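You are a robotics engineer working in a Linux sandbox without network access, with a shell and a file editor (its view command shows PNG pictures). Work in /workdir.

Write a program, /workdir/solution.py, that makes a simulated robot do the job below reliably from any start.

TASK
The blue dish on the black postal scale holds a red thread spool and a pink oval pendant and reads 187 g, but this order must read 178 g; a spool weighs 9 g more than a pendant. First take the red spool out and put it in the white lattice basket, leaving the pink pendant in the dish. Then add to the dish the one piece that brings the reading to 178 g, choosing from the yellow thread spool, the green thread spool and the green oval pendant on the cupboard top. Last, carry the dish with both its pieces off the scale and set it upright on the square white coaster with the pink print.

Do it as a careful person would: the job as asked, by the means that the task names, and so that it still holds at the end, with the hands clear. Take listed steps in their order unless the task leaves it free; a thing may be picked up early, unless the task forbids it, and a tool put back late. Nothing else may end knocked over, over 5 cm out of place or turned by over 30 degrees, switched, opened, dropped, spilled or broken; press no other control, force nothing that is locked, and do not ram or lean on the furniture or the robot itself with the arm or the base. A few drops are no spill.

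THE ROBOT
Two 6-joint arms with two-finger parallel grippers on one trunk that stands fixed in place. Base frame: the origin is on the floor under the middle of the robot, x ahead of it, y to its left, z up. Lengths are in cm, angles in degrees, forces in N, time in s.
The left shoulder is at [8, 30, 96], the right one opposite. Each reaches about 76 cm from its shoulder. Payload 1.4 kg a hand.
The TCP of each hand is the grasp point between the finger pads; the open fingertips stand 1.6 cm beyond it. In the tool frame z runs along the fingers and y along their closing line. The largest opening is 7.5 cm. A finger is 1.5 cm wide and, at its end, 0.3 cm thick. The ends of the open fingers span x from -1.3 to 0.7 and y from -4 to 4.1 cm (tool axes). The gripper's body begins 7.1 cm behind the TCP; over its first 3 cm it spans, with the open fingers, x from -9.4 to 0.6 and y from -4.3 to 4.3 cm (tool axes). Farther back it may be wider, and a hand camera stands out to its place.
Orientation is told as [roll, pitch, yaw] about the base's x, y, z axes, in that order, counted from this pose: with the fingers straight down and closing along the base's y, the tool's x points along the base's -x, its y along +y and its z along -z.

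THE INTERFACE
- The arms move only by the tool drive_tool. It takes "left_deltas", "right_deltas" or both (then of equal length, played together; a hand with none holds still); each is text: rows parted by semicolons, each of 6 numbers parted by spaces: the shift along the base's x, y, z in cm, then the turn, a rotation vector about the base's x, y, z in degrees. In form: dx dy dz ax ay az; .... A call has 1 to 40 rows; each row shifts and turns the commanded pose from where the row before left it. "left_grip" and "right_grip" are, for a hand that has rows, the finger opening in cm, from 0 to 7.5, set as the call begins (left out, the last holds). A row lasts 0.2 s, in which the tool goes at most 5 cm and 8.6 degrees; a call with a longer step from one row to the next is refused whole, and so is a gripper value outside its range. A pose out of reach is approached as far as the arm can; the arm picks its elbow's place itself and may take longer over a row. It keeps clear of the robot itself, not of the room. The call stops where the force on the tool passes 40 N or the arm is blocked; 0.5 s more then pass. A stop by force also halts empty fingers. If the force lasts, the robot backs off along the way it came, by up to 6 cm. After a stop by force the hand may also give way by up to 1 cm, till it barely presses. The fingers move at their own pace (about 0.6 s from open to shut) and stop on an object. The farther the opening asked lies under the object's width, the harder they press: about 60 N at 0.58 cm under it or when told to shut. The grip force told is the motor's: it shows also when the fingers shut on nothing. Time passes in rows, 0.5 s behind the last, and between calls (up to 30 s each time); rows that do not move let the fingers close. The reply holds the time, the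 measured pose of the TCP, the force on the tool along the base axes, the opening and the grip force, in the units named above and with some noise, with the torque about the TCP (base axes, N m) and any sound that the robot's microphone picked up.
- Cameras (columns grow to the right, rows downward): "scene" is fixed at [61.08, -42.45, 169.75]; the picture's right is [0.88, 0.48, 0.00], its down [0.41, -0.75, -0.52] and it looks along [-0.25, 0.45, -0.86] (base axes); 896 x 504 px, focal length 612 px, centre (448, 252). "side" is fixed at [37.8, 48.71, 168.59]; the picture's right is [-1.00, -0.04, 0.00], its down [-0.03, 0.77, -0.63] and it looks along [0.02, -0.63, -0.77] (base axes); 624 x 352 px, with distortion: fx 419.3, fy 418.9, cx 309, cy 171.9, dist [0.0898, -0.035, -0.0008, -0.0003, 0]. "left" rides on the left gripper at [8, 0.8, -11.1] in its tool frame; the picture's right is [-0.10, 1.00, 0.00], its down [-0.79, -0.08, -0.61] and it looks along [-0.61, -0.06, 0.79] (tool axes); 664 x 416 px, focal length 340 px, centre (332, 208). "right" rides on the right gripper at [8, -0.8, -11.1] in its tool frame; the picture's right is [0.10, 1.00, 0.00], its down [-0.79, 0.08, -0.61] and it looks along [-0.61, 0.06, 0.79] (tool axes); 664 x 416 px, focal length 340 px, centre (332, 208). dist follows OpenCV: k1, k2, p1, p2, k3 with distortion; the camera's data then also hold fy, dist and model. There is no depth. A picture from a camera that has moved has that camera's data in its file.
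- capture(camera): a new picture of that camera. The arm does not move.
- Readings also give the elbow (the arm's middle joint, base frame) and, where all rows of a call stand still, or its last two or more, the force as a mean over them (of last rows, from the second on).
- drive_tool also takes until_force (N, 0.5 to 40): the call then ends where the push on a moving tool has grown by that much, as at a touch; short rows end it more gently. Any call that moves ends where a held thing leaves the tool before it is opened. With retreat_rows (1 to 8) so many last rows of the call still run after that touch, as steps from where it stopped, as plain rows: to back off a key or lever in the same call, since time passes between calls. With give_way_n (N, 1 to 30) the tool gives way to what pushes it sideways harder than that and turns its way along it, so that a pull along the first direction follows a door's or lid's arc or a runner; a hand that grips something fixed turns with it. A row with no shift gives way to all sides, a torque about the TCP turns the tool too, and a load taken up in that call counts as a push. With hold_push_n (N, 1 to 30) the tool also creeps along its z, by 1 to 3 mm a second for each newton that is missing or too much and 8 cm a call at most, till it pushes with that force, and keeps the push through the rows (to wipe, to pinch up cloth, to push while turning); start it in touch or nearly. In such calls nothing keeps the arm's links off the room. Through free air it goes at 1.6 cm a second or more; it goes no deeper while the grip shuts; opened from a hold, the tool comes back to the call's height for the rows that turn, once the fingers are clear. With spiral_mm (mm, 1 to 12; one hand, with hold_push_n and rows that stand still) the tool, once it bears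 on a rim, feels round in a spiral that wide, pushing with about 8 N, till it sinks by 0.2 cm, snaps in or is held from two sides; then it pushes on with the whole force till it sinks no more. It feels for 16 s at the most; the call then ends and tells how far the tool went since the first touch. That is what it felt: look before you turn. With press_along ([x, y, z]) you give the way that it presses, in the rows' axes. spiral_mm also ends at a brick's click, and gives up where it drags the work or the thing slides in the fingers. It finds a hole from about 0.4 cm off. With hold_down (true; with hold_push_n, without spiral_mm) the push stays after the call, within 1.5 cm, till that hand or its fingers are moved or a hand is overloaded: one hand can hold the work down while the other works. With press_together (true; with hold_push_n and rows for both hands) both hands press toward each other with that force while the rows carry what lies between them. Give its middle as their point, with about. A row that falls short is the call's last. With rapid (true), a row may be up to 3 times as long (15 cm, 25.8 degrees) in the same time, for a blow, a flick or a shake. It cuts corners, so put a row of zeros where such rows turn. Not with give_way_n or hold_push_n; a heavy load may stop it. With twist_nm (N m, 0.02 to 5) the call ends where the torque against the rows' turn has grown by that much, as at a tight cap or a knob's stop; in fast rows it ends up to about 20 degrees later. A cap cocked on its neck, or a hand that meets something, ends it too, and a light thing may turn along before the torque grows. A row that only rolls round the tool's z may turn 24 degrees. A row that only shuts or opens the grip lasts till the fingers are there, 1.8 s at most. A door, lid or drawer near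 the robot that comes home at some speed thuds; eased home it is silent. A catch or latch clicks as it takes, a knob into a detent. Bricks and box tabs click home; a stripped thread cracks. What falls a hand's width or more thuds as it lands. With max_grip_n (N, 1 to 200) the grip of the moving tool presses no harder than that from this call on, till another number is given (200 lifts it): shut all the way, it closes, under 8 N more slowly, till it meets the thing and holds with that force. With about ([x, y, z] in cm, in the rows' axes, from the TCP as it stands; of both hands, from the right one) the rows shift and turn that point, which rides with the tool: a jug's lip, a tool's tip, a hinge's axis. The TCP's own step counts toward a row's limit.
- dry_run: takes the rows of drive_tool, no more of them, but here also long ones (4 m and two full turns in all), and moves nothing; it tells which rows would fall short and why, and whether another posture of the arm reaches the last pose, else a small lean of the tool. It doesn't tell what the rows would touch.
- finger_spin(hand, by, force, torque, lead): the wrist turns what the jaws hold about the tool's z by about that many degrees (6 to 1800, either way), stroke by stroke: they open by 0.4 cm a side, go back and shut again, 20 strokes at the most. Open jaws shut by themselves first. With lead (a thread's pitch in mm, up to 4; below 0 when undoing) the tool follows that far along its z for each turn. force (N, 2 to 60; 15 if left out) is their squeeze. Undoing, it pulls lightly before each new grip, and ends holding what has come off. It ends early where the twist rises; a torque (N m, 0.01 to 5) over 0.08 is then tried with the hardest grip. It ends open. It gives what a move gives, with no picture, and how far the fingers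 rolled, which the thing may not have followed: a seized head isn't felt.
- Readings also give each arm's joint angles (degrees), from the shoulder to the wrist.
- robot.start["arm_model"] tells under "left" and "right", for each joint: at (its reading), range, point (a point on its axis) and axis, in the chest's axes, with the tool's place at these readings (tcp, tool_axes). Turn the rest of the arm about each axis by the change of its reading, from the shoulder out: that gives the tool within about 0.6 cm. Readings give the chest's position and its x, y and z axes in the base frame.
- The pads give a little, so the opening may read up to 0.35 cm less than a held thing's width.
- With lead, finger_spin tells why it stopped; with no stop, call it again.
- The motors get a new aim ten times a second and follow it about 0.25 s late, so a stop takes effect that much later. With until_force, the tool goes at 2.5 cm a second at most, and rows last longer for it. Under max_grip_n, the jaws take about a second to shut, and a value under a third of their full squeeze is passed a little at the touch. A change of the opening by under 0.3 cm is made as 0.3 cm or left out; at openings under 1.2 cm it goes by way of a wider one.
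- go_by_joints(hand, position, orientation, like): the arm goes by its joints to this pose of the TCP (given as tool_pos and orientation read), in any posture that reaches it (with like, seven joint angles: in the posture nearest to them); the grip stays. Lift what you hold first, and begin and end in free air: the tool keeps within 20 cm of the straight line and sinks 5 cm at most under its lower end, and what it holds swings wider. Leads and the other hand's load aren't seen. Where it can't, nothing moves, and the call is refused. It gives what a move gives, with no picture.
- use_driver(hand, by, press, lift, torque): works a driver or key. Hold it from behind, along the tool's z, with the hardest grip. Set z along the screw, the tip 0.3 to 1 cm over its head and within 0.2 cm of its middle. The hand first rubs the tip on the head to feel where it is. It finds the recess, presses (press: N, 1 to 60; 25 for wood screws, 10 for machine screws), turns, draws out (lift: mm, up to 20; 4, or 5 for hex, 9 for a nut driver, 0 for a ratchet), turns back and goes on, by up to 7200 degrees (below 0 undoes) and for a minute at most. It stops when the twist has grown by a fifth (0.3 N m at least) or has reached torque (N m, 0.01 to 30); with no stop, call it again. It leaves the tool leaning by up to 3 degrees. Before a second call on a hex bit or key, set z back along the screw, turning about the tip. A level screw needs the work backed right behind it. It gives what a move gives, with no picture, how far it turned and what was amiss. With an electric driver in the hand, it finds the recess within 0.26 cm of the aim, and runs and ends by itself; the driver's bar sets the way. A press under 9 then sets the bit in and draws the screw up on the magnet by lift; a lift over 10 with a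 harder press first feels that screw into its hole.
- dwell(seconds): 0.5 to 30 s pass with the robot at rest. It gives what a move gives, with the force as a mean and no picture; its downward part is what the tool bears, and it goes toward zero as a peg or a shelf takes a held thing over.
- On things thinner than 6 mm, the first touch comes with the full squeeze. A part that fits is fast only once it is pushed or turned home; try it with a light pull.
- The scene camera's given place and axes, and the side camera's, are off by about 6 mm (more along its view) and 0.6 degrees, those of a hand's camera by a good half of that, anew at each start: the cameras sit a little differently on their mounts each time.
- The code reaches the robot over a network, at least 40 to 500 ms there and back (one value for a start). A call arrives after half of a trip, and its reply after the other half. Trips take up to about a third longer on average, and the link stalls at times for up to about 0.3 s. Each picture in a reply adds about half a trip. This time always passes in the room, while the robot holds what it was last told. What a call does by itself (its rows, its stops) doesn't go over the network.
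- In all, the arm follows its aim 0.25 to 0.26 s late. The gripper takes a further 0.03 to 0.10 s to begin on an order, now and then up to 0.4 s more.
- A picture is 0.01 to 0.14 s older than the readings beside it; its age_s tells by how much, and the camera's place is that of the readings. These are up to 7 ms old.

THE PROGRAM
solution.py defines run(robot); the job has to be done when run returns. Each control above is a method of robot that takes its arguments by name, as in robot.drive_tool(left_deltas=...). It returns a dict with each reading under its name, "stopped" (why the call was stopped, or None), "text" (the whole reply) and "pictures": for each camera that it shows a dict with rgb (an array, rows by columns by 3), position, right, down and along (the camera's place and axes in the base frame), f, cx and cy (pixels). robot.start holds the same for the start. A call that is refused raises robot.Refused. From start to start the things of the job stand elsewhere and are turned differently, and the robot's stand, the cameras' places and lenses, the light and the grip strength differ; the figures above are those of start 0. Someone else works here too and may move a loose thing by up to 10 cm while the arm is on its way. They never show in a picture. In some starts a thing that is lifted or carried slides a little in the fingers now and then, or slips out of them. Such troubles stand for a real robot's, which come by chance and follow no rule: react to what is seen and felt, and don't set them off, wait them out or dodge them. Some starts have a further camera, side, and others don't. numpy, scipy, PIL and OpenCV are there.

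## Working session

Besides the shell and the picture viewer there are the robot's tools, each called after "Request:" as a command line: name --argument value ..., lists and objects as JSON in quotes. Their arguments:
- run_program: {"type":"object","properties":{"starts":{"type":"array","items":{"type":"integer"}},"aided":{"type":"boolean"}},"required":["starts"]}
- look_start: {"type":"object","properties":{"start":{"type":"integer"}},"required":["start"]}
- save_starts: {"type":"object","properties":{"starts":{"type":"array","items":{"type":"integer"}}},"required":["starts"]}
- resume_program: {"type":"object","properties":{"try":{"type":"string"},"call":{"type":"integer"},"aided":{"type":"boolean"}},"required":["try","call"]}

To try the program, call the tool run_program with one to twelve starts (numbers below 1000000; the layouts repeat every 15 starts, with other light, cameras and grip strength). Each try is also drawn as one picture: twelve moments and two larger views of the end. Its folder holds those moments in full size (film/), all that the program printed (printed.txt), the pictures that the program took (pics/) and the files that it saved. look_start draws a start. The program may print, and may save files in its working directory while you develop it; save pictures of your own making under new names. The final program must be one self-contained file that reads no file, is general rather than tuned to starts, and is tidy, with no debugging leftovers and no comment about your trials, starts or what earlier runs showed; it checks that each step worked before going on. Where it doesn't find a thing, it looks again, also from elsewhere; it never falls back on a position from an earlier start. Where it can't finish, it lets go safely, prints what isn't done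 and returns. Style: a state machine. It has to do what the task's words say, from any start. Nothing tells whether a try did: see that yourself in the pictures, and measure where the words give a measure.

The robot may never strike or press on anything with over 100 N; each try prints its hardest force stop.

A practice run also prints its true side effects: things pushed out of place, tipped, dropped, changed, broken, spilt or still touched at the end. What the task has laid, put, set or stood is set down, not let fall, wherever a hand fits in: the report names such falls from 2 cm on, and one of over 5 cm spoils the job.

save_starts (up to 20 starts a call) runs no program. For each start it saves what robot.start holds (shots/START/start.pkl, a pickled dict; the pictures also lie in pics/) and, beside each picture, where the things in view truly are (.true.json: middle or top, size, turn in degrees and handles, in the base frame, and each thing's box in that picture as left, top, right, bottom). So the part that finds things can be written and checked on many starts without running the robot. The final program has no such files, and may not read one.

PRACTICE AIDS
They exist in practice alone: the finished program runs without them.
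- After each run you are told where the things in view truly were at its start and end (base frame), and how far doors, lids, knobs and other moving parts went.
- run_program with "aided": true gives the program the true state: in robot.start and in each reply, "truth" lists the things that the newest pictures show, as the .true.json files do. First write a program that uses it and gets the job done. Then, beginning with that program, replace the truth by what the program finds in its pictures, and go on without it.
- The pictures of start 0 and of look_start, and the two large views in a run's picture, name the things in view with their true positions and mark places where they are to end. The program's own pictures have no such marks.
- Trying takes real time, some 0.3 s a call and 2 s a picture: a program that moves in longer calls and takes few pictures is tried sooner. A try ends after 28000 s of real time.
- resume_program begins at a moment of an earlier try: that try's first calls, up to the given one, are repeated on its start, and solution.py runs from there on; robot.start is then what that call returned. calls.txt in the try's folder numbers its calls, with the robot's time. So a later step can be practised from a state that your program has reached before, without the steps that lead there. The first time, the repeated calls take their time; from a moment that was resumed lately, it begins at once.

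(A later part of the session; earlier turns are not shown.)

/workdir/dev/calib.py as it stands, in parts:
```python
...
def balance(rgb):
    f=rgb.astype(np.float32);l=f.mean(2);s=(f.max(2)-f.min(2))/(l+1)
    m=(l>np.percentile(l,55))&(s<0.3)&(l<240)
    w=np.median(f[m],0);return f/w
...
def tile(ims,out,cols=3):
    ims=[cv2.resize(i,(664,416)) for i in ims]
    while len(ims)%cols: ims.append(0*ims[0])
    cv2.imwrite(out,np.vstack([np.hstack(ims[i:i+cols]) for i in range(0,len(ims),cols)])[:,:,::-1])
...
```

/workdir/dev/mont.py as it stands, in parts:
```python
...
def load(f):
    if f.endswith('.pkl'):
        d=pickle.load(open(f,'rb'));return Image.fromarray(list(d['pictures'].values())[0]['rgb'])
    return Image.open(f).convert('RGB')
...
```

View /workdir/pics/a.png

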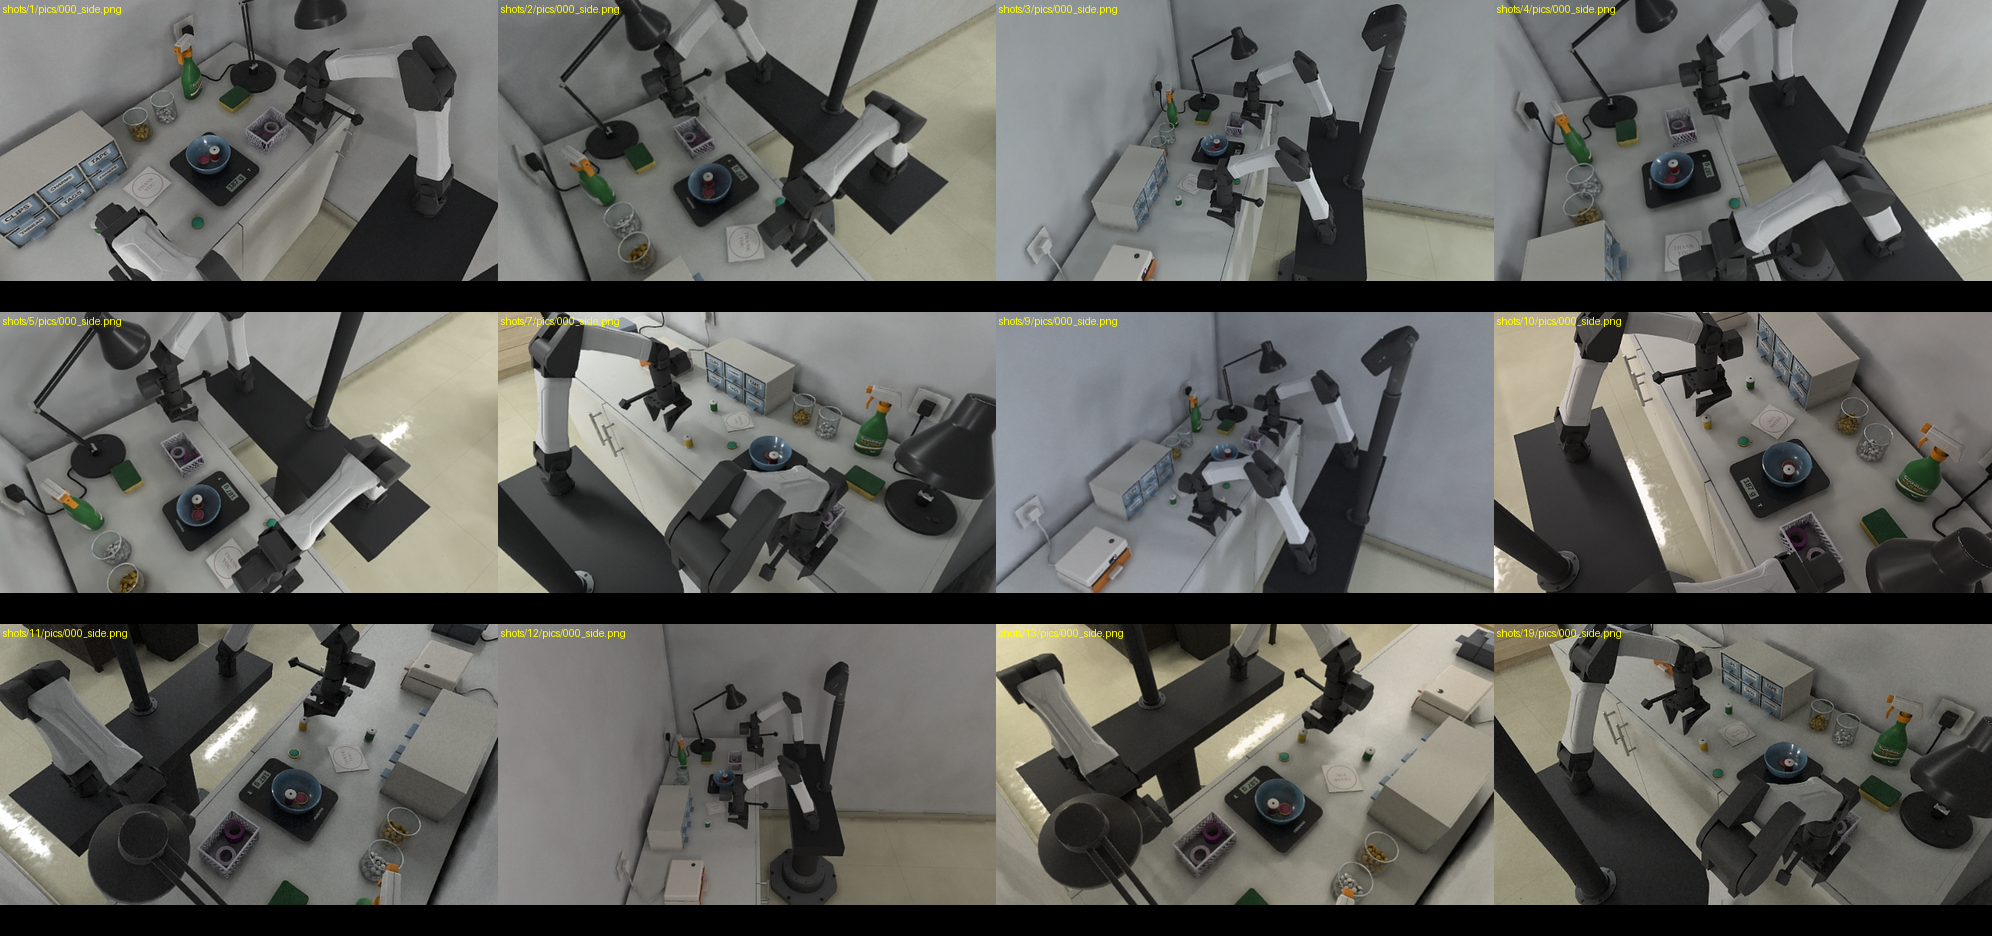

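```bash
cd /workdir; cat > dev/fing.py <<'E'
import sys;sys.path.insert(0,'dev')
from calib import *
import os
R0=np.diag([-1.,1,-1])
out=[]
for side in('left','right'):
    acc=[];M=[]
    for s in os.listdir('shots'):
        st=pickle.load(open(f'shots/{s}/start.pkl','rb'));c=st['pictures'][side]
        R=Rot.from_euler('xyz',st[side+'_orientation'],degrees=True).as_matrix()@R0;p=np.array(st[side+'_tool_pos'])
        A=np.array([c['right'],c['down'],c['along']])@R;o=R.T@(c['position']-p);M.append(np.r_[o,A.ravel()])
        acc.append(balance(c['rgb']).mean(2)<.55)
    M=np.array(M);print(side,M.mean(0).round(3),M.std(0).max());o=M.mean(0)[:3];A=M.mean(0)[3:].reshape(3,3)
    m=np.mean(acc,0)
    def ray(u,v): return np.array([(u-331.5)/339.5,(v-207.5)/339.5,1])@A
    for f,(a,b) in enumerate([(60,335),(345,660)]):
        top=np.nonzero((m[120:,a:b]>.45).any(1))[0][0]+120
        for v in list(range(top,top+24,4))+list(range(top+30,315,22)):
            us=np.nonzero(m[v,a:b]>.5)[0]+a
            if not len(us): continue
            outer,inner=(us[0]-.5,us[-1]+.5) if f==0 else (us[-1]+.5,us[0]-.5)
            r=ray(outer,v);P=o+r*(0.7-o[0])/r[0];r=ray(inner,v);Q=o+r*((3.75 if f else -3.75)-o[1])/r[1]
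            print(f,v,'outer on x=.7',P.round(2),'inner on y=3.75',Q.round(2))
E
python3 dev/fing.py
```

```text
left [  8.041   0.767 -11.131  -0.097   0.995  -0.     -0.787  -0.077  -0.612
  -0.609  -0.059   0.791] 0.04317061000801713
0 181 outer on x=.7 [ 0.7  -4.04  0.71] inner on y=3.75 [ 0.22 -3.75  1.4 ]
0 185 outer on x=.7 [ 0.7  -4.14  0.43] inner on y=3.75 [ 0.02 -3.75  1.38]
0 189 outer on x=.7 [ 0.7  -4.16  0.15] inner on y=3.75 [-0.26 -3.75  1.48]
0 193 outer on x=.7 [ 0.7  -4.25 -0.12] inner on y=3.75 [-0.47 -3.75  1.45]
0 197 outer on x=.7 [ 0.7  -4.31 -0.38] inner on y=3.75 [-0.67 -3.75  1.43]
0 207 outer on x=.7 [ 0.7  -4.45 -1.  ] inner on y=3.75 [-0.96 -3.75  1.05]
0 229 outer on x=.7 [ 0.7  -4.79 -2.22] inner on y=3.75 [-1.68 -3.75  0.36]
0 251 outer on x=.7 [ 0.7  -5.21 -3.25] inner on y=3.75 [-2.29 -3.75 -0.43]
0 273 outer on x=.7 [ 0.7  -5.59 -4.16] inner on y=3.75 [-2.76 -3.75 -1.28]
0 295 outer on x=.7 [ 0.7  -5.92 -4.96] inner on y=3.75 [-3.33 -3.75 -2.01]
1 164 outer on x=.7 [0.7  3.99 0.77] inner on y=3.75 [0.52 3.75 1.12]
1 168 outer on x=.7 [0.7  4.07 0.44] inner on y=3.75 [0.25 3.75 1.24]
1 172 outer on x=.7 [0.7  4.11 0.14] inner on y=3.75 [-0.03  3.75  1.37]
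1 176 outer on x=.7 [ 0.7   4.16 -0.16] inner on y=3.75 [-0.2   3.75  1.32]
1 180 outer on x=.7 [ 0.7   4.2  -0.44] inner on y=3.75 [-0.38  3.75  1.27]
1 190 outer on x=.7 [ 0.7   4.34 -1.12] inner on y=3.75 [-0.69  3.75  0.96]
1 212 outer on x=.7 [ 0.7   4.85 -2.45] inner on y=3.75 [-1.41  3.75  0.33]
1 234 outer on x=.7 [ 0.7   5.3  -3.56] inner on y=3.75 [-1.85  3.75 -0.6 ]
1 256 outer on x=.7 [ 0.7   5.71 -4.51] inner on y=3.75 [-2.4   3.75 -1.34]
1 278 outer on x=.7 [ 0.7   5.92 -5.32] inner on y=3.75 [-2.92  3.75 -2.05]
1 300 outer on x=.7 [ 0.7   5.92 -6.  ] inner on y=3.75 [-3.29  3.75 -2.85]
right [  8.027  -0.774 -11.093   0.098   0.995  -0.     -0.787   0.077  -0.612
  -0.609   0.06    0.791] 0.0353455113018493
0 166 outer on x=.7 [ 0.7  -4.02  0.62] inner on y=3.75 [-0.03 -3.75  1.87]
0 170 outer on x=.7 [ 0.7  -4.06  0.3 ] inner on y=3.75 [-0.2  -3.75  1.82]
0 174 outer on x=.7 [ 0.7  -4.14 -0.  ] inner on y=3.75 [-0.38 -3.75  1.78]
0 178 outer on x=.7 [ 0.7  -4.18 -0.29] inner on y=3.75 [-0.69 -3.75  1.92]
0 182 outer on x=.7 [ 0.7  -4.22 -0.57] inner on y=3.75 [-0.87 -3.75  1.87]
0 192 outer on x=.7 [ 0.7  -4.37 -1.23] inner on y=3.75 [-1.34 -3.75  1.74]
0 214 outer on x=.7 [ 0.7  -4.9  -2.54] inner on y=3.75 [-1.96 -3.75  0.88]
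0 236 outer on x=.7 [ 0.7  -5.37 -3.64] inner on y=3.75 [-2.55 -3.75  0.05]
0 258 outer on x=.7 [ 0.7  -5.74 -4.57] inner on y=3.75 [-3.11 -3.75 -0.74]
0 280 outer on x=.7 [ 0.7  -5.97 -5.36] inner on y=3.75 [-3.5  -3.75 -1.65]
0 302 outer on x=.7 [ 0.7  -5.92 -6.03] inner on y=3.75 [-4.02 -3.75 -2.37]
1 178 outer on x=.7 [0.7  4.09 0.96] inner on y=3.75 [0.46 3.75 1.29]
1 182 outer on x=.7 [0.7  4.19 0.68] inner on y=3.75 [0.27 3.75 1.26]
1 186 outer on x=.7 [0.7  4.25 0.39] inner on y=3.75 [0.07 3.75 1.24]
1 190 outer on x=.7 [0.7  4.3  0.11] inner on y=3.75 [-0.12  3.75  1.21]
1 194 outer on x=.7 [ 0.7   4.36 -0.16] inner on y=3.75 [-0.32  3.75  1.19]
1 204 outer on x=.7 [ 0.7   4.46 -0.8 ] inner on y=3.75 [-0.7   3.75  0.94]
1 226 outer on x=.7 [ 0.7   4.91 -2.03] inner on y=3.75 [-1.7   3.75  0.61]
1 248 outer on x=.7 [ 0.7   5.33 -3.08] inner on y=3.75 [-2.    3.75 -0.51]
1 270 outer on x=.7 [ 0.7   5.77 -4.  ] inner on y=3.75 [-2.58  3.75 -1.25]
1 292 outer on x=.7 [ 0.7   6.19 -4.81] inner on y=3.75 [-3.14  3.75 -1.97]
1 314 outer on x=.7 [ 0.7   9.28 -5.34] inner on y=3.75 [-3.58  3.75 -2.75]
```

```bash
cd /workdir; cat > dev/p1.py <<'E'
"""Swap the red spool in the dish for the green pendant, then move the dish to the coaster.

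The fixed cameras give the rough places of things. Before each grasp and each release the
hand's camera fits the outline of the thing, which gives its pose relative to the fingers
however far the arm is from its readings. Lengths are in cm, angles in degrees.
"""
from dataclasses import dataclass, replace
from enum import Enum, auto
from typing import Callable

import cv2
import numpy as np
from scipy.ndimage import map_coordinates, uniform_filter1d
from scipy.spatial.transform import Rotation

TOP = 85.0                                  # height of the cupboard top
AREA = np.array([[20.0, -45.0], [75.0, 50.0]])      # the part of it that is searched
UP = np.array([0.0, 0.0, 1.0])


# ---------------------------------------------------------------------------- geometry

def unit(v):
    return v / (np.linalg.norm(v, axis=-1, keepdims=True) + 1e-12)


def turn(vector):
    return Rotation.from_rotvec(vector, degrees=True).as_matrix()


def turn_vector(matrix):
    return Rotation.from_matrix(matrix).as_rotvec(degrees=True)


def yaw(angle):
    return turn(angle * UP)


def bearing(v):
    return np.degrees(np.arctan2(v[1], v[0]))


def level(angle):
    """The level unit vector with this bearing."""
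    return yaw(angle)[:, 0]


def lean(axis):
    """The angle between an axis and the vertical."""
    return np.degrees(np.arccos(np.clip(axis[2], -1, 1)))


def righting(axis):
    """The smallest turn that makes an axis point up."""
    return turn(unit(np.cross(axis, UP)) * lean(axis))


def gap(a, b):
    """The level distance between two points."""
    return float(np.linalg.norm(a[:2] - b[:2]))


def ring(radius, z, count):
    angles = np.linspace(0, 2 * np.pi, count, endpoint=False)
    return np.c_[radius * np.cos(angles), radius * np.sin(angles), np.full(count, z)]


def grid(half_x, half_y, step):
    x, y = np.meshgrid(np.arange(-half_x, half_x + 1e-6, step),
                       np.arange(-half_y, half_y + 1e-6, step))
    return np.c_[x.ravel(), y.ravel(), np.zeros(x.size)]


@dataclass(frozen=True)
class Pose:
    p: np.ndarray
    R: np.ndarray

    def __matmul__(self, other):
        return Pose(self.place(other.p), self.R @ other.R)

    def place(self, points):
        return np.asarray(points) @ self.R.T + self.p

    def local(self, points):
        return (points - self.p) @ self.R

    def inverse(self):
        return Pose(-self.p @ self.R, self.R.T)

    def shifted(self, shift):
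        return Pose(self.p + shift, self.R)

    def turned(self, matrix):
        return Pose(self.p, matrix @ self.R)

    def at_height(self, z):
        return self.shifted((z - self.p[2]) * UP)

    def toward(self, other, share):
        rest = turn_vector(other.R @ self.R.T)
        return self.shifted(share * (other.p - self.p)).turned(turn(share * rest))

    @property
    def axis(self):
        return self.R[:, 2]


def upright(point, angle=0.0):
    return Pose(np.array(point, float), yaw(angle))


# ---------------------------------------------------------------------------- the things

@dataclass(frozen=True)
class Contour:
    """Points of an outline, its direction there, and the way that the channel falls.

    With a width it is a bright band instead of an edge.
    """
    points: np.ndarray
    along: np.ndarray
    out: np.ndarray
    channel: str
    width: float = 0.0

    def where(self, keep):
        return replace(self, points=self.points[keep], along=self.along[keep], out=self.out[keep])

    def facing(self, eye):
        return ((eye - self.points) * self.out).sum(1) > 0


def circle(radius, z, channel, count, width=0.0):
    out = ring(1.0, 0.0, count)
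    return Contour(ring(radius, z, count), np.cross(UP, out), out, channel, width)


def line(a, b, out, channel, count, width=0.0):
    along = unit(np.subtract(b, a))
    return Contour(np.linspace(a, b, count), np.tile(along, (count, 1)),
                   np.tile(out, (count, 1)), channel, width)


def rectangle(half, z, corner, channel, width=0.0):
    sides = []
    for k, out in enumerate(ring(1.0, 0.0, 4)):
        middle = out * half[k % 2] + z * UP
        reach = half[1 - k % 2] - corner
        span = np.cross(UP, out) * reach
        sides.append(line(middle - span, middle + span, out, channel, int(5 * reach), width))
    return sides


def silhouette(radius, low, high, channel, count, eye):
    """The outline of a flat upright cylinder seen from above."""
    top, foot = circle(radius, high, channel, count), circle(radius, low, channel, count)
    return [top.where(~top.facing(eye)), foot.where(foot.facing(eye))]


@dataclass(frozen=True, eq=False)
class Kind:
    """A thing's model. Its origin is in the middle of its foot and its z points up."""
    name: str
    height: float
    radius: float
    top: Callable               # (x, y, margin) -> height of its upper side, grown by the margin
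    outline: Callable = None    # eye -> contours
    hue: tuple = None           # where a patch of colour tells its place
    turns: range = range(1)     # the bearings in which it looks different
    sure: float = 0.6           # share of its outline that has to show

    @property
    def middle(self):
        return self.height / 2 * UP

    @property
    def hull(self):
        return np.vstack([ring(self.radius, z, 16) for z in (0, self.height)] + [np.zeros((1, 3))])


def round_top(radius, height):
    return lambda x, y, margin: np.where(np.hypot(x, y) < radius + margin, height, -np.inf)


def box_top(half, height):
    return lambda x, y, margin: np.where(
        np.maximum(abs(x) - half[0], abs(y) - half[1]) < margin, height, -np.inf)


DISH_RIM, DISH_HEIGHT, DISH_WALL, DISH_SLOPE = 6.15, 5.1, 0.35, 15.0
DISH_OUTSIDE = ((3.7, 0.0), (5.3, 1.7), (DISH_RIM, DISH_HEIGHT))       # radius, height
DISH_INSIDE = ((3.5, 0.35), (4.95, 1.85), (DISH_RIM - DISH_WALL, DISH_HEIGHT))
BASKET_HALF, BASKET_HEIGHT, BASKET_WALL, BASKET_FLOOR = np.array([6.25, 4.25]), 6.0, 0.4, 0.3
SCALE_HALF = np.array([11.0, 8.5])
SPOOL_RADIUS, SPOOL_HEIGHT, THREAD_RADIUS, FLANGE = 1.4, 4.3, 1.24, 0.25
PENDANT_RADIUS, PENDANT_EDGE, DOME_RADIUS = 1.7, 0.7, 1.5
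LOOP_PLACE, LOOP_RADIUS = np.array([2.25, 0.0, 0.35]), 0.55


def dish_top(x, y, margin):
    radius = np.hypot(x, y)
    inside = np.interp(radius + margin, *zip(*DISH_INSIDE))
    return np.where(radius < DISH_RIM + margin, inside, -np.inf)


def basket_top(x, y, margin):
    beyond = np.maximum(abs(x) - BASKET_HALF[0], abs(y) - BASKET_HALF[1])
    return np.select([beyond < -BASKET_WALL - margin, beyond < margin],
                     [BASKET_FLOOR, BASKET_HEIGHT], -np.inf)


def spool_outline(eye):
    near_z, near_out = (SPOOL_HEIGHT, UP) if eye[2] > SPOOL_HEIGHT / 2 else (0.0, -UP)
    contours = []
    for z, out in ((0.0, -UP), (SPOOL_HEIGHT, UP)):
        face_shows = (eye - z * UP) @ out > 0
        end = circle(SPOOL_RADIUS if face_shows else THREAD_RADIUS, z - FLANGE * out[2], "red", 28)
        end = end.where(end.out @ unit(eye * [1, 1, 0]) > 0.3)
        contours.append(replace(end, out=np.tile(out, (len(end.out), 1))))
        if face_shows:
            face = circle(SPOOL_RADIUS, z, "white", 28)
            contours += [face.where(~face.facing(eye)), circle(0.33, z, "dark", 10)]
    off = np.hypot(eye[0], eye[1])
    if off > 2 * SPOOL_RADIUS:
        steep = max(0.0, (eye - near_z * UP) @ near_out) / off
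        hidden = FLANGE + 0.2 + min(0.65 * steep, 2.5)
        for side in (-1, 1):
            out = level(bearing(eye) + side * np.degrees(np.arccos(THREAD_RADIUS / off)))
            ends = [THREAD_RADIUS * out + near_z * UP - depth * near_out
                    for depth in (hidden, SPOOL_HEIGHT - FLANGE - 0.2)]
            contours.append(line(*ends, out, "red", 12))
    return contours


def pendant_outline(channel):
    return lambda eye: ([circle(DOME_RADIUS, PENDANT_EDGE, channel, 40)]
                        + silhouette(PENDANT_RADIUS, 0.0, PENDANT_EDGE, "gold", 32, eye))


def pendant_top(x, y, margin):
    return np.maximum(round_top(PENDANT_RADIUS, 0.9)(x, y, margin),
                      round_top(LOOP_RADIUS, 0.5)(x - LOOP_PLACE[0], y, margin))


def tape(name, height, channel):
    return Kind(name, height, 2.4, round_top(2.4, height),
                lambda eye: [circle(1.95, height, channel, 36, width=0.9)], sure=0.4)


def spare_spool(name, hue):
    return Kind(name, SPOOL_HEIGHT, SPOOL_RADIUS, round_top(SPOOL_RADIUS + 1, SPOOL_HEIGHT), hue=hue)


DISH = Kind("dish", DISH_HEIGHT, DISH_OUTSIDE[0][0], dish_top,
            lambda eye: [circle(DISH_RIM, DISH_HEIGHT, "blue", 90)])
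SCALE = Kind("scale", 1.8, 8.5, box_top(SCALE_HALF, 1.8),
             lambda eye: rectangle(SCALE_HALF, 1.5, 2.0, "dark"), turns=range(0, 180, 4), sure=0.4)
BASKET = Kind("basket", BASKET_HEIGHT, 4.25, basket_top,
              lambda eye: rectangle(BASKET_HALF - BASKET_WALL / 2, BASKET_HEIGHT - 0.1, 0.4,
                                    "lilac", BASKET_WALL), turns=range(0, 180, 4))
COASTER = Kind("coaster", 0.4, 4.75, round_top(5.5, 0.4),
               lambda eye: [circle(3.98, 0.4, "ink", 72, width=0.12)])
SPOOL = Kind("red spool", SPOOL_HEIGHT, SPOOL_RADIUS, round_top(SPOOL_RADIUS, SPOOL_HEIGHT),
             spool_outline, hue=(346, 372), sure=0.55)
GREEN_PENDANT = Kind("green pendant", PENDANT_EDGE, PENDANT_RADIUS, pendant_top,
                     pendant_outline("green"), hue=(148, 182))
PINK_PENDANT = Kind("pink pendant", PENDANT_EDGE, PENDANT_RADIUS, pendant_top,
                    pendant_outline("red"), hue=(320, 345))
TAPES = (tape("purple tape", 3.0, "purple"), tape("pink tape", 1.5, "lilac"))
SPARE_SPOOLS = (spare_spool("yellow spool", (40, 56)), spare_spool("green spool", (105, 146)))


# ---------------------------------------------------------------------------- the hand's shape

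FINGER_BACK = 0.7
FINGER = np.array([                 # sections: z, x of the flaring edge, thickness
    [1.6, -0.6, 0.3], [0.8, -1.3, 0.3], [0.15, -2.0, 0.42], [-1.0, -2.7, 0.65], [-2.3, -3.9, 1.1],
    [-3.4, -5.3, 1.55], [-4.3, -7.0, 1.95], [-5.2, -9.0, 2.2], [-7.1, -9.4, 2.2]])
FINGER_SEEN_OUTER = np.array([      # a finger's outline as its camera sees it, y from the pad
    [0.7, 0.3, 0.7], [0.7, 0.42, 0.15], [0.7, 0.65, -1.0], [0.7, 1.1, -2.3], [0.7, 1.55, -3.4],
    [0.7, 1.95, -4.3]])
FINGER_SEEN_INNER = np.array([[0.1, 0, 1.35], [-0.7, 0, 1.3], [-1.7, 0, 0.5], [-2.4, 0, -0.5],
                              [-3.3, 0, -2.1]])
FINGER_SEEN_TIP = np.array([[0.7, 0.05, 0.86], [0.7, 0.25, 0.86]])
CAMERA_PLACE, CAMERA_RADIUS = np.array([8.0, 0.0, -11.1]), 2.0
WIDE = 7.5


def on_finger(points, opening, side):
    return (points + [0, opening / 2, 0]) * [1, side, 1]


def finger_points(z_values):
    flare, thick = (np.interp(z_values, FINGER[::-1, 0], FINGER[::-1, k]) for k in (1, 2))
    return np.vstack([np.c_[FINGER_BACK + share * (flare - FINGER_BACK), y * thick, z_values]
                      for share in (0, 0.5, 1) for y in (0, 1)])


def hand_points(opening):
    """Points on the surface of the fingers and the camera, in the tool frame."""
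    finger = finger_points(np.r_[np.arange(1.6, -3, -0.4), np.arange(-3, -7.2, -1.0)])
    camera = CAMERA_PLACE + CAMERA_RADIUS * np.vstack([np.eye(3), -np.eye(3)])
    palm = np.linspace([FINGER_BACK, -4.3, -7.1], [FINGER_BACK, 4.3, -7.1], 7)
    return np.vstack([on_finger(finger, opening, side) for side in (-1, 1)] + [camera, palm])


def finger_outline(opening):
    contours = []
    for side in (-1, 1):
        for chain, out in ((FINGER_SEEN_OUTER, [0, side, 0]), (FINGER_SEEN_INNER, [0, -side, 0]),
                           (FINGER_SEEN_TIP, [1, 0, 1])):
            corners = on_finger(chain, opening, side)
            contours += [line(a, b, out, "dark", 4) for a, b in zip(corners, corners[1:])]
    return contours


# ---------------------------------------------------------------------------- seeing

class View:
    """One picture, free of distortion and colour cast, and the camera that took it."""

    def __init__(self, picture, camera=None):
        self.camera = camera or camera_of(picture)
        self.f = np.array([picture["f"], picture.get("fy", picture["f"])])
        self.centre = np.array([picture["cx"], picture["cy"]]) - 0.5
        rgb = picture["rgb"]
        if "dist" in picture:
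            lens = np.vstack([np.c_[np.diag(self.f), self.centre], UP])
            rgb = cv2.undistort(rgb, lens, np.array(picture["dist"], float))
        self.size = np.array(rgb.shape[1::-1])
        self.hidden = np.zeros(rgb.shape[:2], np.uint8)
        image = cv2.GaussianBlur(rgb.astype(np.float32), (0, 0), 0.7)
        image /= self._white(image)
        self.hsv = cv2.cvtColor(image, cv2.COLOR_RGB2HSV)
        r, g, b = cv2.split(image)
        grey = (r + g + b) / 3
        pale = (self.hsv[..., 1] < 0.3) & (grey > 0.45)
        pale = cv2.erode(pale.astype(np.uint8), np.ones((3, 3)))
        self.channels = {
            "blue": 3 * (b - r), "red": 2 * (r - g), "green": 2 * (g - r), "gold": 1.5 * (g - b),
            "purple": 3 * (np.minimum(r, b) - g), "ink": 5 * (r - g) * pale,
            "lilac": grey + 2 * (b - g), "white": image.min(axis=2), "dark": -grey}

    def _white(self, image):
        """The colour of the bare cupboard top."""
        uv = self.project(grid(18, 38, 1.0) + [52, 0, TOP])
        colours = image[tuple(uv[self.shows(uv)].astype(int).T[::-1])]
        if len(colours) < 100:
            colours = image.reshape(-1, 3)[::50]
        grey = colours.mean(1)
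        plain = (np.ptp(colours, axis=1) < 0.35 * grey) & (grey > 0.6 * np.percentile(grey, 92))
        return np.median(colours[plain] if plain.sum() > 20 else colours, axis=0) + 1e-3

    def project(self, points):
        q = self.camera.local(points)
        return self.centre + self.f * q[..., :2] / np.maximum(q[..., 2:], 0.1)

    def slope(self, points, normals):
        """How far each point's image goes along its normal for a cm along x, y and z."""
        q = self.camera.local(points)
        across = normals * self.f / q[:, 2:]
        return np.c_[across, -(across * q[:, :2]).sum(1) / q[:, 2]] @ self.camera.R.T

    def pixels_per_cm(self, point):
        return self.f[0] / max(self.camera.local(point)[2], 3.0)

    def on_level(self, uv, z):
        ray = self.camera.R @ np.r_[(uv - self.centre) / self.f, 1]
        return self.camera.p + ray * (z - self.camera.p[2]) / min(ray[2], -1e-3)

    def shows(self, uv):
        inside = ((uv > 3) & (uv < self.size - 4)).all(axis=-1)
        inside[inside] = self.hidden[tuple(uv[inside].astype(int).T[::-1])] == 0
        return inside

    def sample(self, channel, uv):
        return map_coordinates(self.channels[channel], [uv[..., 1], uv[..., 0]], order=1,
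                               mode="nearest")

    def shape(self, points):
        """The mask of the convex body with these corners."""
        mask = np.zeros_like(self.hidden)
        corners = np.clip(self.project(points), -5000, 5000).round().astype(np.int32)
        return cv2.fillConvexPoly(mask, cv2.convexHull(corners), 1)

    def without(self, mask):
        """The same view with more of it hidden."""
        view = object.__new__(View)
        view.__dict__.update(self.__dict__, hidden=self.hidden | mask)
        return view

    def without_hand(self, tool, opening):
        bodies = [on_finger(finger_points(np.array(z)), opening, side)
                  for side in (-1, 1) for z in ([0.9, -1.0], [-1.0, -3.4], [-3.4, -7.1])]
        bodies.append([[x, y, z] for x in (-9.4, 0.7) for y in (-6, 6) for z in (-5.9, -12)])
        mask = np.max([self.shape(tool.place(body)) for body in bodies], axis=0)
        return self.without(cv2.dilate(mask, np.ones((5, 5))))

    def without_dish(self, dish, look_into):
        mask = self.shape(dish.place(np.vstack([ring(r, z, 32) for r, z in DISH_OUTSIDE])))
        if look_into:
            mask &= 1 - self.shape(dish.place(ring(*DISH_INSIDE[-1], 32)))
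        return self.without(mask)


def camera_of(picture):
    axes = np.array([picture["right"], picture["down"], picture["along"]]).T
    return Pose(np.array(picture["position"], float), Rotation.from_matrix(axes).as_matrix())


@dataclass(frozen=True)
class Sighting:
    pose: Pose
    share: float        # of the outline in view, the part that the picture confirms
    shown: float        # the part of the outline that is in view

    @property
    def merit(self):
        return self.share * min(1.0, 0.5 + self.shown)


def match(view, contours, pose, reach):
    """Find the picture's edges within reach (pixels) of the contours of a thing at this pose."""
    offsets = np.linspace(-reach, reach, 2 * int(min(4 * reach, 30)) + 1)
    found, shown, total = [np.zeros((0, 7))], 0, 0
    for contour in contours:
        total += len(contour.points)
        contour = contour.where(view.shows(view.project(pose.place(contour.points))))
        if not len(contour.points):
            continue
        shown += len(contour.points)
        uv, ahead, outside = (view.project(pose.place(contour.points + 0.01 * step))
                              for step in (0, contour.along, contour.out))
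        normals = unit((ahead - uv)[:, ::-1] * [1, -1])
        outward = ((outside - uv) * normals).sum(1) / 0.01
        normals *= np.sign(outward)[:, None]

        def fall(at):
            inner, outer = (view.sample(contour.channel, uv[:, None] + normals[:, None]
                                        * (offsets + at + side)[..., None]) for side in (-1, 1))
            return inner - outer

        if contour.width:
            half = np.maximum(abs(outward) * contour.width / 2, 1.0)[:, None]
            a, b = fall(half), -fall(-half)
            response = uniform_filter1d(np.minimum(a, b) + (a + b) / 4, 3, axis=0)
        else:
            response = fall(0.0)
        best = (response * (1 - 0.3 * (offsets / reach) ** 2)).argmax(1)
        good = (response.max(1) > 0.06) & (best > 0) & (best < len(offsets) - 1)
        found.append(np.c_[contour.points, uv + normals * offsets[best, None], normals][good])
    return np.split(np.vstack(found), [3, 5], axis=1), shown, total


def fit(view, outline, seed, doubt, reach):
    """Fit a thing's pose to the picture.

    doubt: how far the seed may be off in x, y, z and about them; reach: how far to search (cm).
    """
    pose, prior = seed, 1 / np.square(doubt)
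    first = reach * view.pixels_per_cm(seed.p)
    for pixels in np.maximum([first, first / 1.6, first / 2.5, first / 4, 3, 2.5], 2.5):
        contours = outline(pose.local(view.camera.p))
        (points, uv, normals), shown, total = match(view, contours, pose, pixels)
        if len(points) < 8:
            return None
        noise = pixels / 5
        for _ in range(3):
            placed = pose.place(points)
            error = ((view.project(placed) - uv) * normals).sum(1)
            slope = view.slope(placed, normals)
            jacobian = np.c_[slope, np.radians(np.cross(placed - pose.p, slope))]
            weight = 0.4 / (noise ** 2 + error ** 2)
            strayed = np.r_[pose.p - seed.p, turn_vector(pose.R @ seed.R.T)]
            step = -np.linalg.solve(jacobian.T * weight @ jacobian + np.diag(prior),
                                    jacobian.T @ (weight * error) + prior * strayed)
            pose = pose.shifted(step[:3]).turned(turn(step[3:]))
    if (strayed ** 2 * prior).max() > 16:
        return None
    return Sighting(pose, (abs(error) < 1.2).sum() / shown, shown / total)


def best_fit(view, kind, seeds, doubt, reach, least_shown=0.3):
    """The best fit from any of the seeds, or None if the picture doesn't bear it out."""
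    fits = [fit(view, kind.outline, seed, doubt, reach) for seed in seeds]
    fits = [f for f in fits if f and f.share >= kind.sure and f.shown >= least_shown]
    return max(fits, key=lambda f: f.merit, default=None)


def outline_places(view, kind, foot, area=AREA, count=4):
    """Upright poses at which the picture, seen from above, is most like a thing's flat outline."""
    cell = 0.2
    contours = kind.outline(100 * UP)
    points, out = (np.vstack([getattr(c, part) for c in contours]) for part in ("points", "out"))
    width, radius = contours[0].width, int(np.hypot(*points[:, :2].T).max() / cell) + 6
    xs, ys = (np.arange(low - radius * cell, high + radius * cell, cell) for low, high in area.T)
    plane = np.stack(np.broadcast_arrays(xs[:, None], ys, foot + points[0, 2]), axis=-1)
    uv = view.project(plane)
    flat, shows = view.sample(contours[0].channel, uv), view.shows(uv)
    if width:
        size = 2 * int(width / cell / 2) + 5
        flat = np.clip(cv2.morphologyEx(flat, cv2.MORPH_TOPHAT, np.ones((size, size))), 0, 0.2)
        strokes = ((0.0, 1.0), (-width - 0.5, -0.5), (width + 0.5, -0.5))
    else:
        flat = np.clip(flat, -0.6, 0.4)
        strokes = ((-0.3, 1.0), (0.4, -1.0))
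    if shows.sum() < 100:
        return []
    flat = cv2.GaussianBlur(np.where(shows, flat, np.median(flat[shows])), (0, 0), 1.0)
    scores = []
    for angle in kind.turns:
        pattern = np.zeros((2 * radius + 1, 2 * radius + 1), np.float32)
        for offset, weight in strokes:
            cells = ((points + offset * out) @ yaw(angle).T / cell).round().astype(int) + radius
            np.add.at(pattern, tuple(np.clip(cells[:, :2], 0, 2 * radius).T), weight)
        scores.append(cv2.matchTemplate(flat.astype(np.float32), pattern, cv2.TM_CCORR))
    score, angles = np.max(scores, axis=0), np.argmax(scores, axis=0)
    places = []
    for _ in range(count):
        i, j = np.unravel_index(score.argmax(), score.shape)
        places.append(upright([xs[i + radius], ys[j + radius], foot], kind.turns[angles[i, j]]))
        score[max(i - 4, 0):i + 5, max(j - 4, 0):j + 5] = -np.inf
    return places


def colour_places(view, kind, ground):
    """Upright poses under the patches that have a thing's colour and size, the largest first."""
    hue, saturation, value = cv2.split(view.hsv)
    low, high = kind.hue
    mask = ((hue - low) % 360 < high - low) & (saturation > 0.3) & (saturation * value > 0.07)
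    mask = cv2.morphologyEx((mask & (view.hidden == 0)).astype(np.uint8), cv2.MORPH_OPEN,
                            np.ones((2, 2)))
    _, _, stats, centres = cv2.connectedComponentsWithStats(mask)
    places = []
    for pixels, centre in zip(stats[1:, cv2.CC_STAT_AREA], centres[1:]):
        rise = max(kind.height / 2, 0.7)
        point = view.on_level(centre, TOP + 1 + rise)
        foot = ground(point)
        point = view.on_level(centre, foot + rise)
        size = pixels / view.pixels_per_cm(point) ** 2
        if pixels >= 10 and 0.6 < size < 20 and ((AREA[0] < point[:2]) & (point[:2] < AREA[1])).all():
            places.append((size, upright([*point[:2], foot])))
    return [pose for _, pose in sorted(places, key=lambda place: -place[0])]


def with_loop(view, pose):
    """A pendant's pose, turned so that its x points at the loop."""
    angles = np.arange(0, 360, 5)
    loop = ring(0.4, 0.0, 10) + LOOP_PLACE
    uv = view.project(pose.place(np.array([loop @ yaw(angle).T for angle in angles])))
    body = view.without(view.shape(pose.place(GREEN_PENDANT.hull * [1.03, 1.03, 1])))
    gold = np.where(body.shows(uv), view.sample("gold", uv), 0.08).mean(axis=1)
    return pose @ upright([0, 0, 0], angles[uniform_filter1d(gold, 3, mode="wrap").argmax()])
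E
cat > dev/t_fixed.py <<'E'
import sys,os,json,pickle,time;sys.path.insert(0,'dev')
from p1 import *
np.set_printoptions(precision=1,suppress=True,linewidth=220)
D=[3,3,.4,.6,.6,10]
for s in sorted(int(x) for x in os.listdir('shots')):
    st=pickle.load(open(f'shots/{s}/start.pkl','rb'))
    T={}
    for cam in st['pictures']:
        for t in json.load(open(f'shots/{s}/pics/000_{cam}.true.json'))['things']:
            n=t['name']
            if n=='thread spool': n='red' if t['centre'][2]>89 else 'yellow' if t['centre'][0]<50 else 'green'
            T[n]=np.array(t['centre'])
    for cam in('scene','side'):
        t0=time.time();v=View(st['pictures'][cam]);o=[]
        for k,n,foot in((DISH,'blue bead dish',86.8),(SCALE,'postal scale',85),(BASKET,'white basket',85),(COASTER,'pink inked coaster',85)):
            fs=[f for f in [fit(v,k.outline,p,D,.6) for p in outline_places(v,k,foot)] if f]
            good=[f.share for f in fs if gap(f.pose.p,T[n])<3];bad=[f.share for f in fs if gap(f.pose.p,T[n])>=3]
            b=max(fs,key=lambda f:f.merit,default=None)
            o.append('%s %.1f (%.2f|%.2f)'%(k.name[:4],gap(b.pose.p,T[n]) if b else -1,max(good+[0]),max(bad+[0])))
        g=lambda p:87.15 if gap(p,T['blue bead dish'])<6 else 85
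        for k,n in((SPOOL,'red'),(GREEN_PENDANT,'green resin pendant'),(PINK_PENDANT,'pink resin pendant'),(SPARE_SPOOLS[0],'yellow'),(SPARE_SPOOLS[1],'green')):
            o.append('%s %s'%(k.name[:3],np.array([gap(p.p,T.get(n,UP)) for p in colour_places(v,k,g)][:3])))
        print(s,cam[:2],*o,'%.1fs'%(time.time()-t0))
E
python3 dev/t_fixed.py
```

```text
0 sc dish 18.7 (0.01|0.21) scal 0.3 (0.92|0.00) bask 0.6 (0.73|0.50) coas 1.0 (0.56|0.12) red [] gre [0.3] pin [1.2] yel [0.3] gre [0.4] 0.6s
0 si dish 0.2 (0.81|0.29) scal 0.7 (0.92|0.46) bask 0.1 (0.99|0.00) coas 0.7 (0.85|0.22) red [0.8] gre [1.] pin [0.2] yel [49.2] gre [] 0.5s
1 sc dish 1.3 (0.99|0.22) scal 1.6 (0.98|0.58) bask 1.3 (1.00|0.51) coas 1.3 (1.00|0.19) red [1.2 3.4] gre [0.8] pin [0.9] yel [50.5  1.8] gre [] 0.6s
1 si dish 0.4 (0.83|0.48) scal 0.5 (0.88|0.16) bask 0.7 (0.88|0.50) coas 0.3 (1.00|0.29) red [1.6] gre [0.7] pin [0.8] yel [49.5] gre [] 0.6s
2 sc dish 1.8 (0.92|0.21) scal 1.0 (0.60|0.45) bask 2.4 (0.93|0.51) coas 1.4 (0.31|0.26) red [2.7 4.9] gre [1.4] pin [2.3] yel [47.2  2.5] gre [2.6] 0.5s
2 si dish 0.6 (0.97|0.21) scal 0.7 (0.92|0.00) bask 1.0 (0.98|0.53) coas 0.5 (1.00|0.18) red [1.6] gre [0.9] pin [1.] yel [48.1] gre [] 0.5s
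3 sc dish 1.0 (0.94|0.20) scal 1.0 (0.96|0.00) bask 1.2 (0.74|0.52) coas 0.9 (1.00|0.15) red [1.4] gre [1.6] pin [1.3] yel [48.   1.1] gre [] 0.6s
3 si dish 0.8 (0.74|0.33) scal 0.3 (0.73|0.53) bask 15.0 (0.00|0.55) coas 0.3 (0.51|0.28) red [1.8] gre [1.3] pin [1.1] yel [47.2] gre [1.6] 0.5s
4 sc dish 1.6 (0.99|0.00) scal 1.1 (0.90|0.15) bask 1.2 (1.00|0.49) coas 1.8 (1.00|0.11) red [] gre [2.6] pin [1.5 3.1] yel [ 3.3 14.4 30.7] gre [53.8  3. ] 0.6s
4 si dish 0.7 (0.81|0.20) scal 0.3 (0.95|0.50) bask 1.4 (0.90|0.62) coas 0.0 (0.74|0.37) red [1.7] gre [1.] pin [1.2] yel [47.5] gre [] 0.5s
5 sc dish 1.1 (0.99|0.33) scal 1.2 (0.91|0.52) bask 1.2 (0.88|0.54) coas 1.1 (1.00|0.21) red [1.6] gre [1.3] pin [2.1] yel [38.4 50.7  1.3] gre [52.8  0.9] 0.5s
5 si dish 1.2 (1.00|0.00) scal 1.0 (0.97|0.00) bask 1.6 (1.00|0.60) coas 1.1 (0.71|0.22) red [2.3 4.6] gre [1.7] pin [1.8] yel [39.9 47.4] gre [] 0.5s
6 sc dish 1.1 (0.97|0.23) scal 0.9 (0.94|0.48) bask 1.5 (1.00|0.61) coas 0.7 (1.00|0.17) red [1.9 5. ] gre [0.3] pin [1.4] yel [48.5] gre [] 0.6s
6 si dish 0.9 (0.90|0.27) scal 0.9 (0.90|0.20) bask 1.0 (0.62|0.52) coas 0.9 (1.00|0.33) red [3.1 1.3] gre [0.9] pin [] yel [ 1.  48.8 38.2] gre [52.8  1.3 51.6] 0.5s
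7 sc dish 1.3 (0.90|0.20) scal 0.9 (0.93|0.00) bask 1.7 (0.99|0.63) coas 0.8 (1.00|0.15) red [2.1] gre [1.7] pin [1.8] yel [46.9 38.2] gre [1.6] 0.5s
7 si dish 1.2 (0.80|0.33) scal 40.2 (0.00|0.38) bask 65.2 (0.00|0.54) coas 1.1 (0.86|0.29) red [1.3] gre [1.] pin [] yel [53.9  2.2] gre [ 2.6 52.9] 0.4s
9 sc dish 1.2 (0.96|0.32) scal 0.9 (0.87|0.00) bask 1.7 (0.78|0.51) coas 0.7 (1.00|0.33) red [1.9] gre [1.2] pin [1.5] yel [47.3] gre [1.5] 0.5s
9 si dish 0.3 (0.86|0.58) scal 39.4 (0.00|0.58) bask 0.3 (0.49|0.45) coas 33.8 (0.00|0.35) red [1.2] gre [1.3] pin [] yel [49.1] gre [57.2  1.3] 0.5s
10 sc dish 0.7 (0.87|0.29) scal 0.2 (0.92|0.51) bask 0.7 (1.00|0.00) coas 0.5 (0.65|0.28) red [1.6] gre [1.2] pin [1.1] yel [49.2 37.1] gre [1.8] 0.5s
10 si dish 0.1 (1.00|0.38) scal 0.2 (0.94|0.51) bask 0.1 (0.84|0.48) coas 0.2 (1.00|0.25) red [1.] gre [0.4] pin [1.] yel [51.5  1.4] gre [1.4] 0.4s
11 sc dish 1.1 (0.98|0.28) scal 1.0 (0.92|0.55) bask 1.3 (1.00|0.58) coas 0.9 (1.00|0.35) red [1.7 4.2] gre [1.6] pin [1.5] yel [48.] gre [] 0.4s
11 si dish 0.3 (0.96|0.21) scal 0.2 (0.91|0.00) bask 0.2 (1.00|0.47) coas 0.4 (0.99|0.21) red [] gre [0.3] pin [0.2 2.9] yel [1.4] gre [1.6] 0.5s
12 sc dish 1.2 (0.80|0.29) scal 1.1 (0.46|0.40) bask 1.6 (1.00|0.62) coas 0.7 (0.78|0.22) red [1.9] gre [0.8] pin [1.3] yel [47.4] gre [ 1.5 58.9] 0.5s
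12 si dish 2.1 (0.76|0.33) scal 1.7 (0.70|0.42) bask 2.0 (0.92|0.41) coas 42.4 (0.49|0.58) red [2.8] gre [] pin [] yel [47.2] gre [55.3  2.5] 0.4s
13 sc dish 1.0 (0.93|0.24) scal 1.0 (0.94|0.52) bask 1.3 (1.00|0.65) coas 0.8 (1.00|0.18) red [1.7 2.9] gre [0.5] pin [1.4] yel [47.8 37.9] gre [] 0.4s
13 si dish 0.8 (1.00|0.36) scal 0.9 (0.94|0.54) bask 0.7 (1.00|0.45) coas 0.9 (1.00|0.15) red [1.9] gre [0.2] pin [0.6] yel [ 1.1 38.7] gre [53.3  1.3] 0.4s
14 sc dish 0.2 (0.99|0.22) scal 0.6 (0.90|0.52) bask 0.2 (1.00|0.46) coas 0.3 (1.00|0.18) red [] gre [0.7] pin [0.7 3. ] yel [ 0.9 39.  39.3] gre [52.1  1. ] 0.5s
14 si dish 1.0 (0.81|0.21) scal 0.8 (0.93|0.00) bask 1.4 (1.00|0.58) coas 0.8 (0.69|0.24) red [2.  4.9 3.4] gre [1.7] pin [1.6] yel [47.7 40.  38.9] gre [] 0.4s
15 sc dish 1.2 (1.00|0.18) scal 1.1 (0.93|0.55) bask 1.1 (1.00|0.35) coas 1.3 (1.00|0.11) red [] gre [1.6] pin [0.6 3.8] yel [ 2.  14.9 30.2] gre [53.6  2.4] 0.4s
15 si dish 1.1 (0.93|0.24) scal 0.3 (0.93|0.46) bask 1.3 (1.00|0.60) coas 0.5 (1.00|0.39) red [2.  5.9] gre [0.6] pin [1.3] yel [48.1] gre [] 0.4s
16 sc dish 1.2 (0.98|0.18) scal 0.9 (0.92|0.51) bask 1.7 (0.99|0.64) coas 0.8 (1.00|0.21) red [2.] gre [1.5] pin [1.7] yel [47.5  1.4] gre [] 0.4s
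16 si dish 0.2 (0.77|0.00) scal 0.0 (0.90|0.23) bask 0.1 (0.85|0.47) coas 0.4 (1.00|0.15) red [] gre [0.6] pin [0.8] yel [0.8] gre [0.7] 0.4s
17 sc dish 1.2 (0.18|0.16) scal 0.9 (0.94|0.00) bask 4.1 (0.41|0.48) coas 1.8 (0.46|0.12) red [] gre [1.6] pin [1.8] yel [ 0.3 10.  28.1] gre [52.1  1. ] 0.4s
17 si dish 0.1 (0.93|0.31) scal 0.5 (0.95|0.55) bask 0.2 (1.00|0.46) coas 0.5 (0.94|0.26) red [1.3] gre [0.8] pin [0.5] yel [49.] gre [] 0.4s
18 sc dish 0.6 (1.00|0.27) scal 0.7 (0.92|0.53) bask 0.7 (0.75|0.46) coas 0.8 (1.00|0.31) red [1.] gre [1.1] pin [1.2] yel [ 0.8 29. ] gre [52.3  0.5] 0.4s
18 si dish 1.0 (0.86|0.27) scal 0.8 (0.95|0.00) bask 1.2 (0.73|0.51) coas 0.7 (1.00|0.18) red [1.8] gre [1.7] pin [1.6] yel [47.6  1.5] gre [] 0.4s
19 sc dish 1.6 (0.96|0.21) scal 0.6 (0.96|0.00) bask 1.8 (0.98|0.58) coas 0.9 (1.00|0.22) red [2.5] gre [1.9] pin [2.1] yel [47.8  2.1] gre [] 0.4s
19 si dish 0.1 (0.79|0.46) scal 46.8 (0.00|0.40) bask 65.8 (0.38|0.53) coas 0.4 (0.90|0.46) red [0.5] gre [0.7] pin [1.1] yel [52.6  1.5] gre [1.7] 0.4s
```

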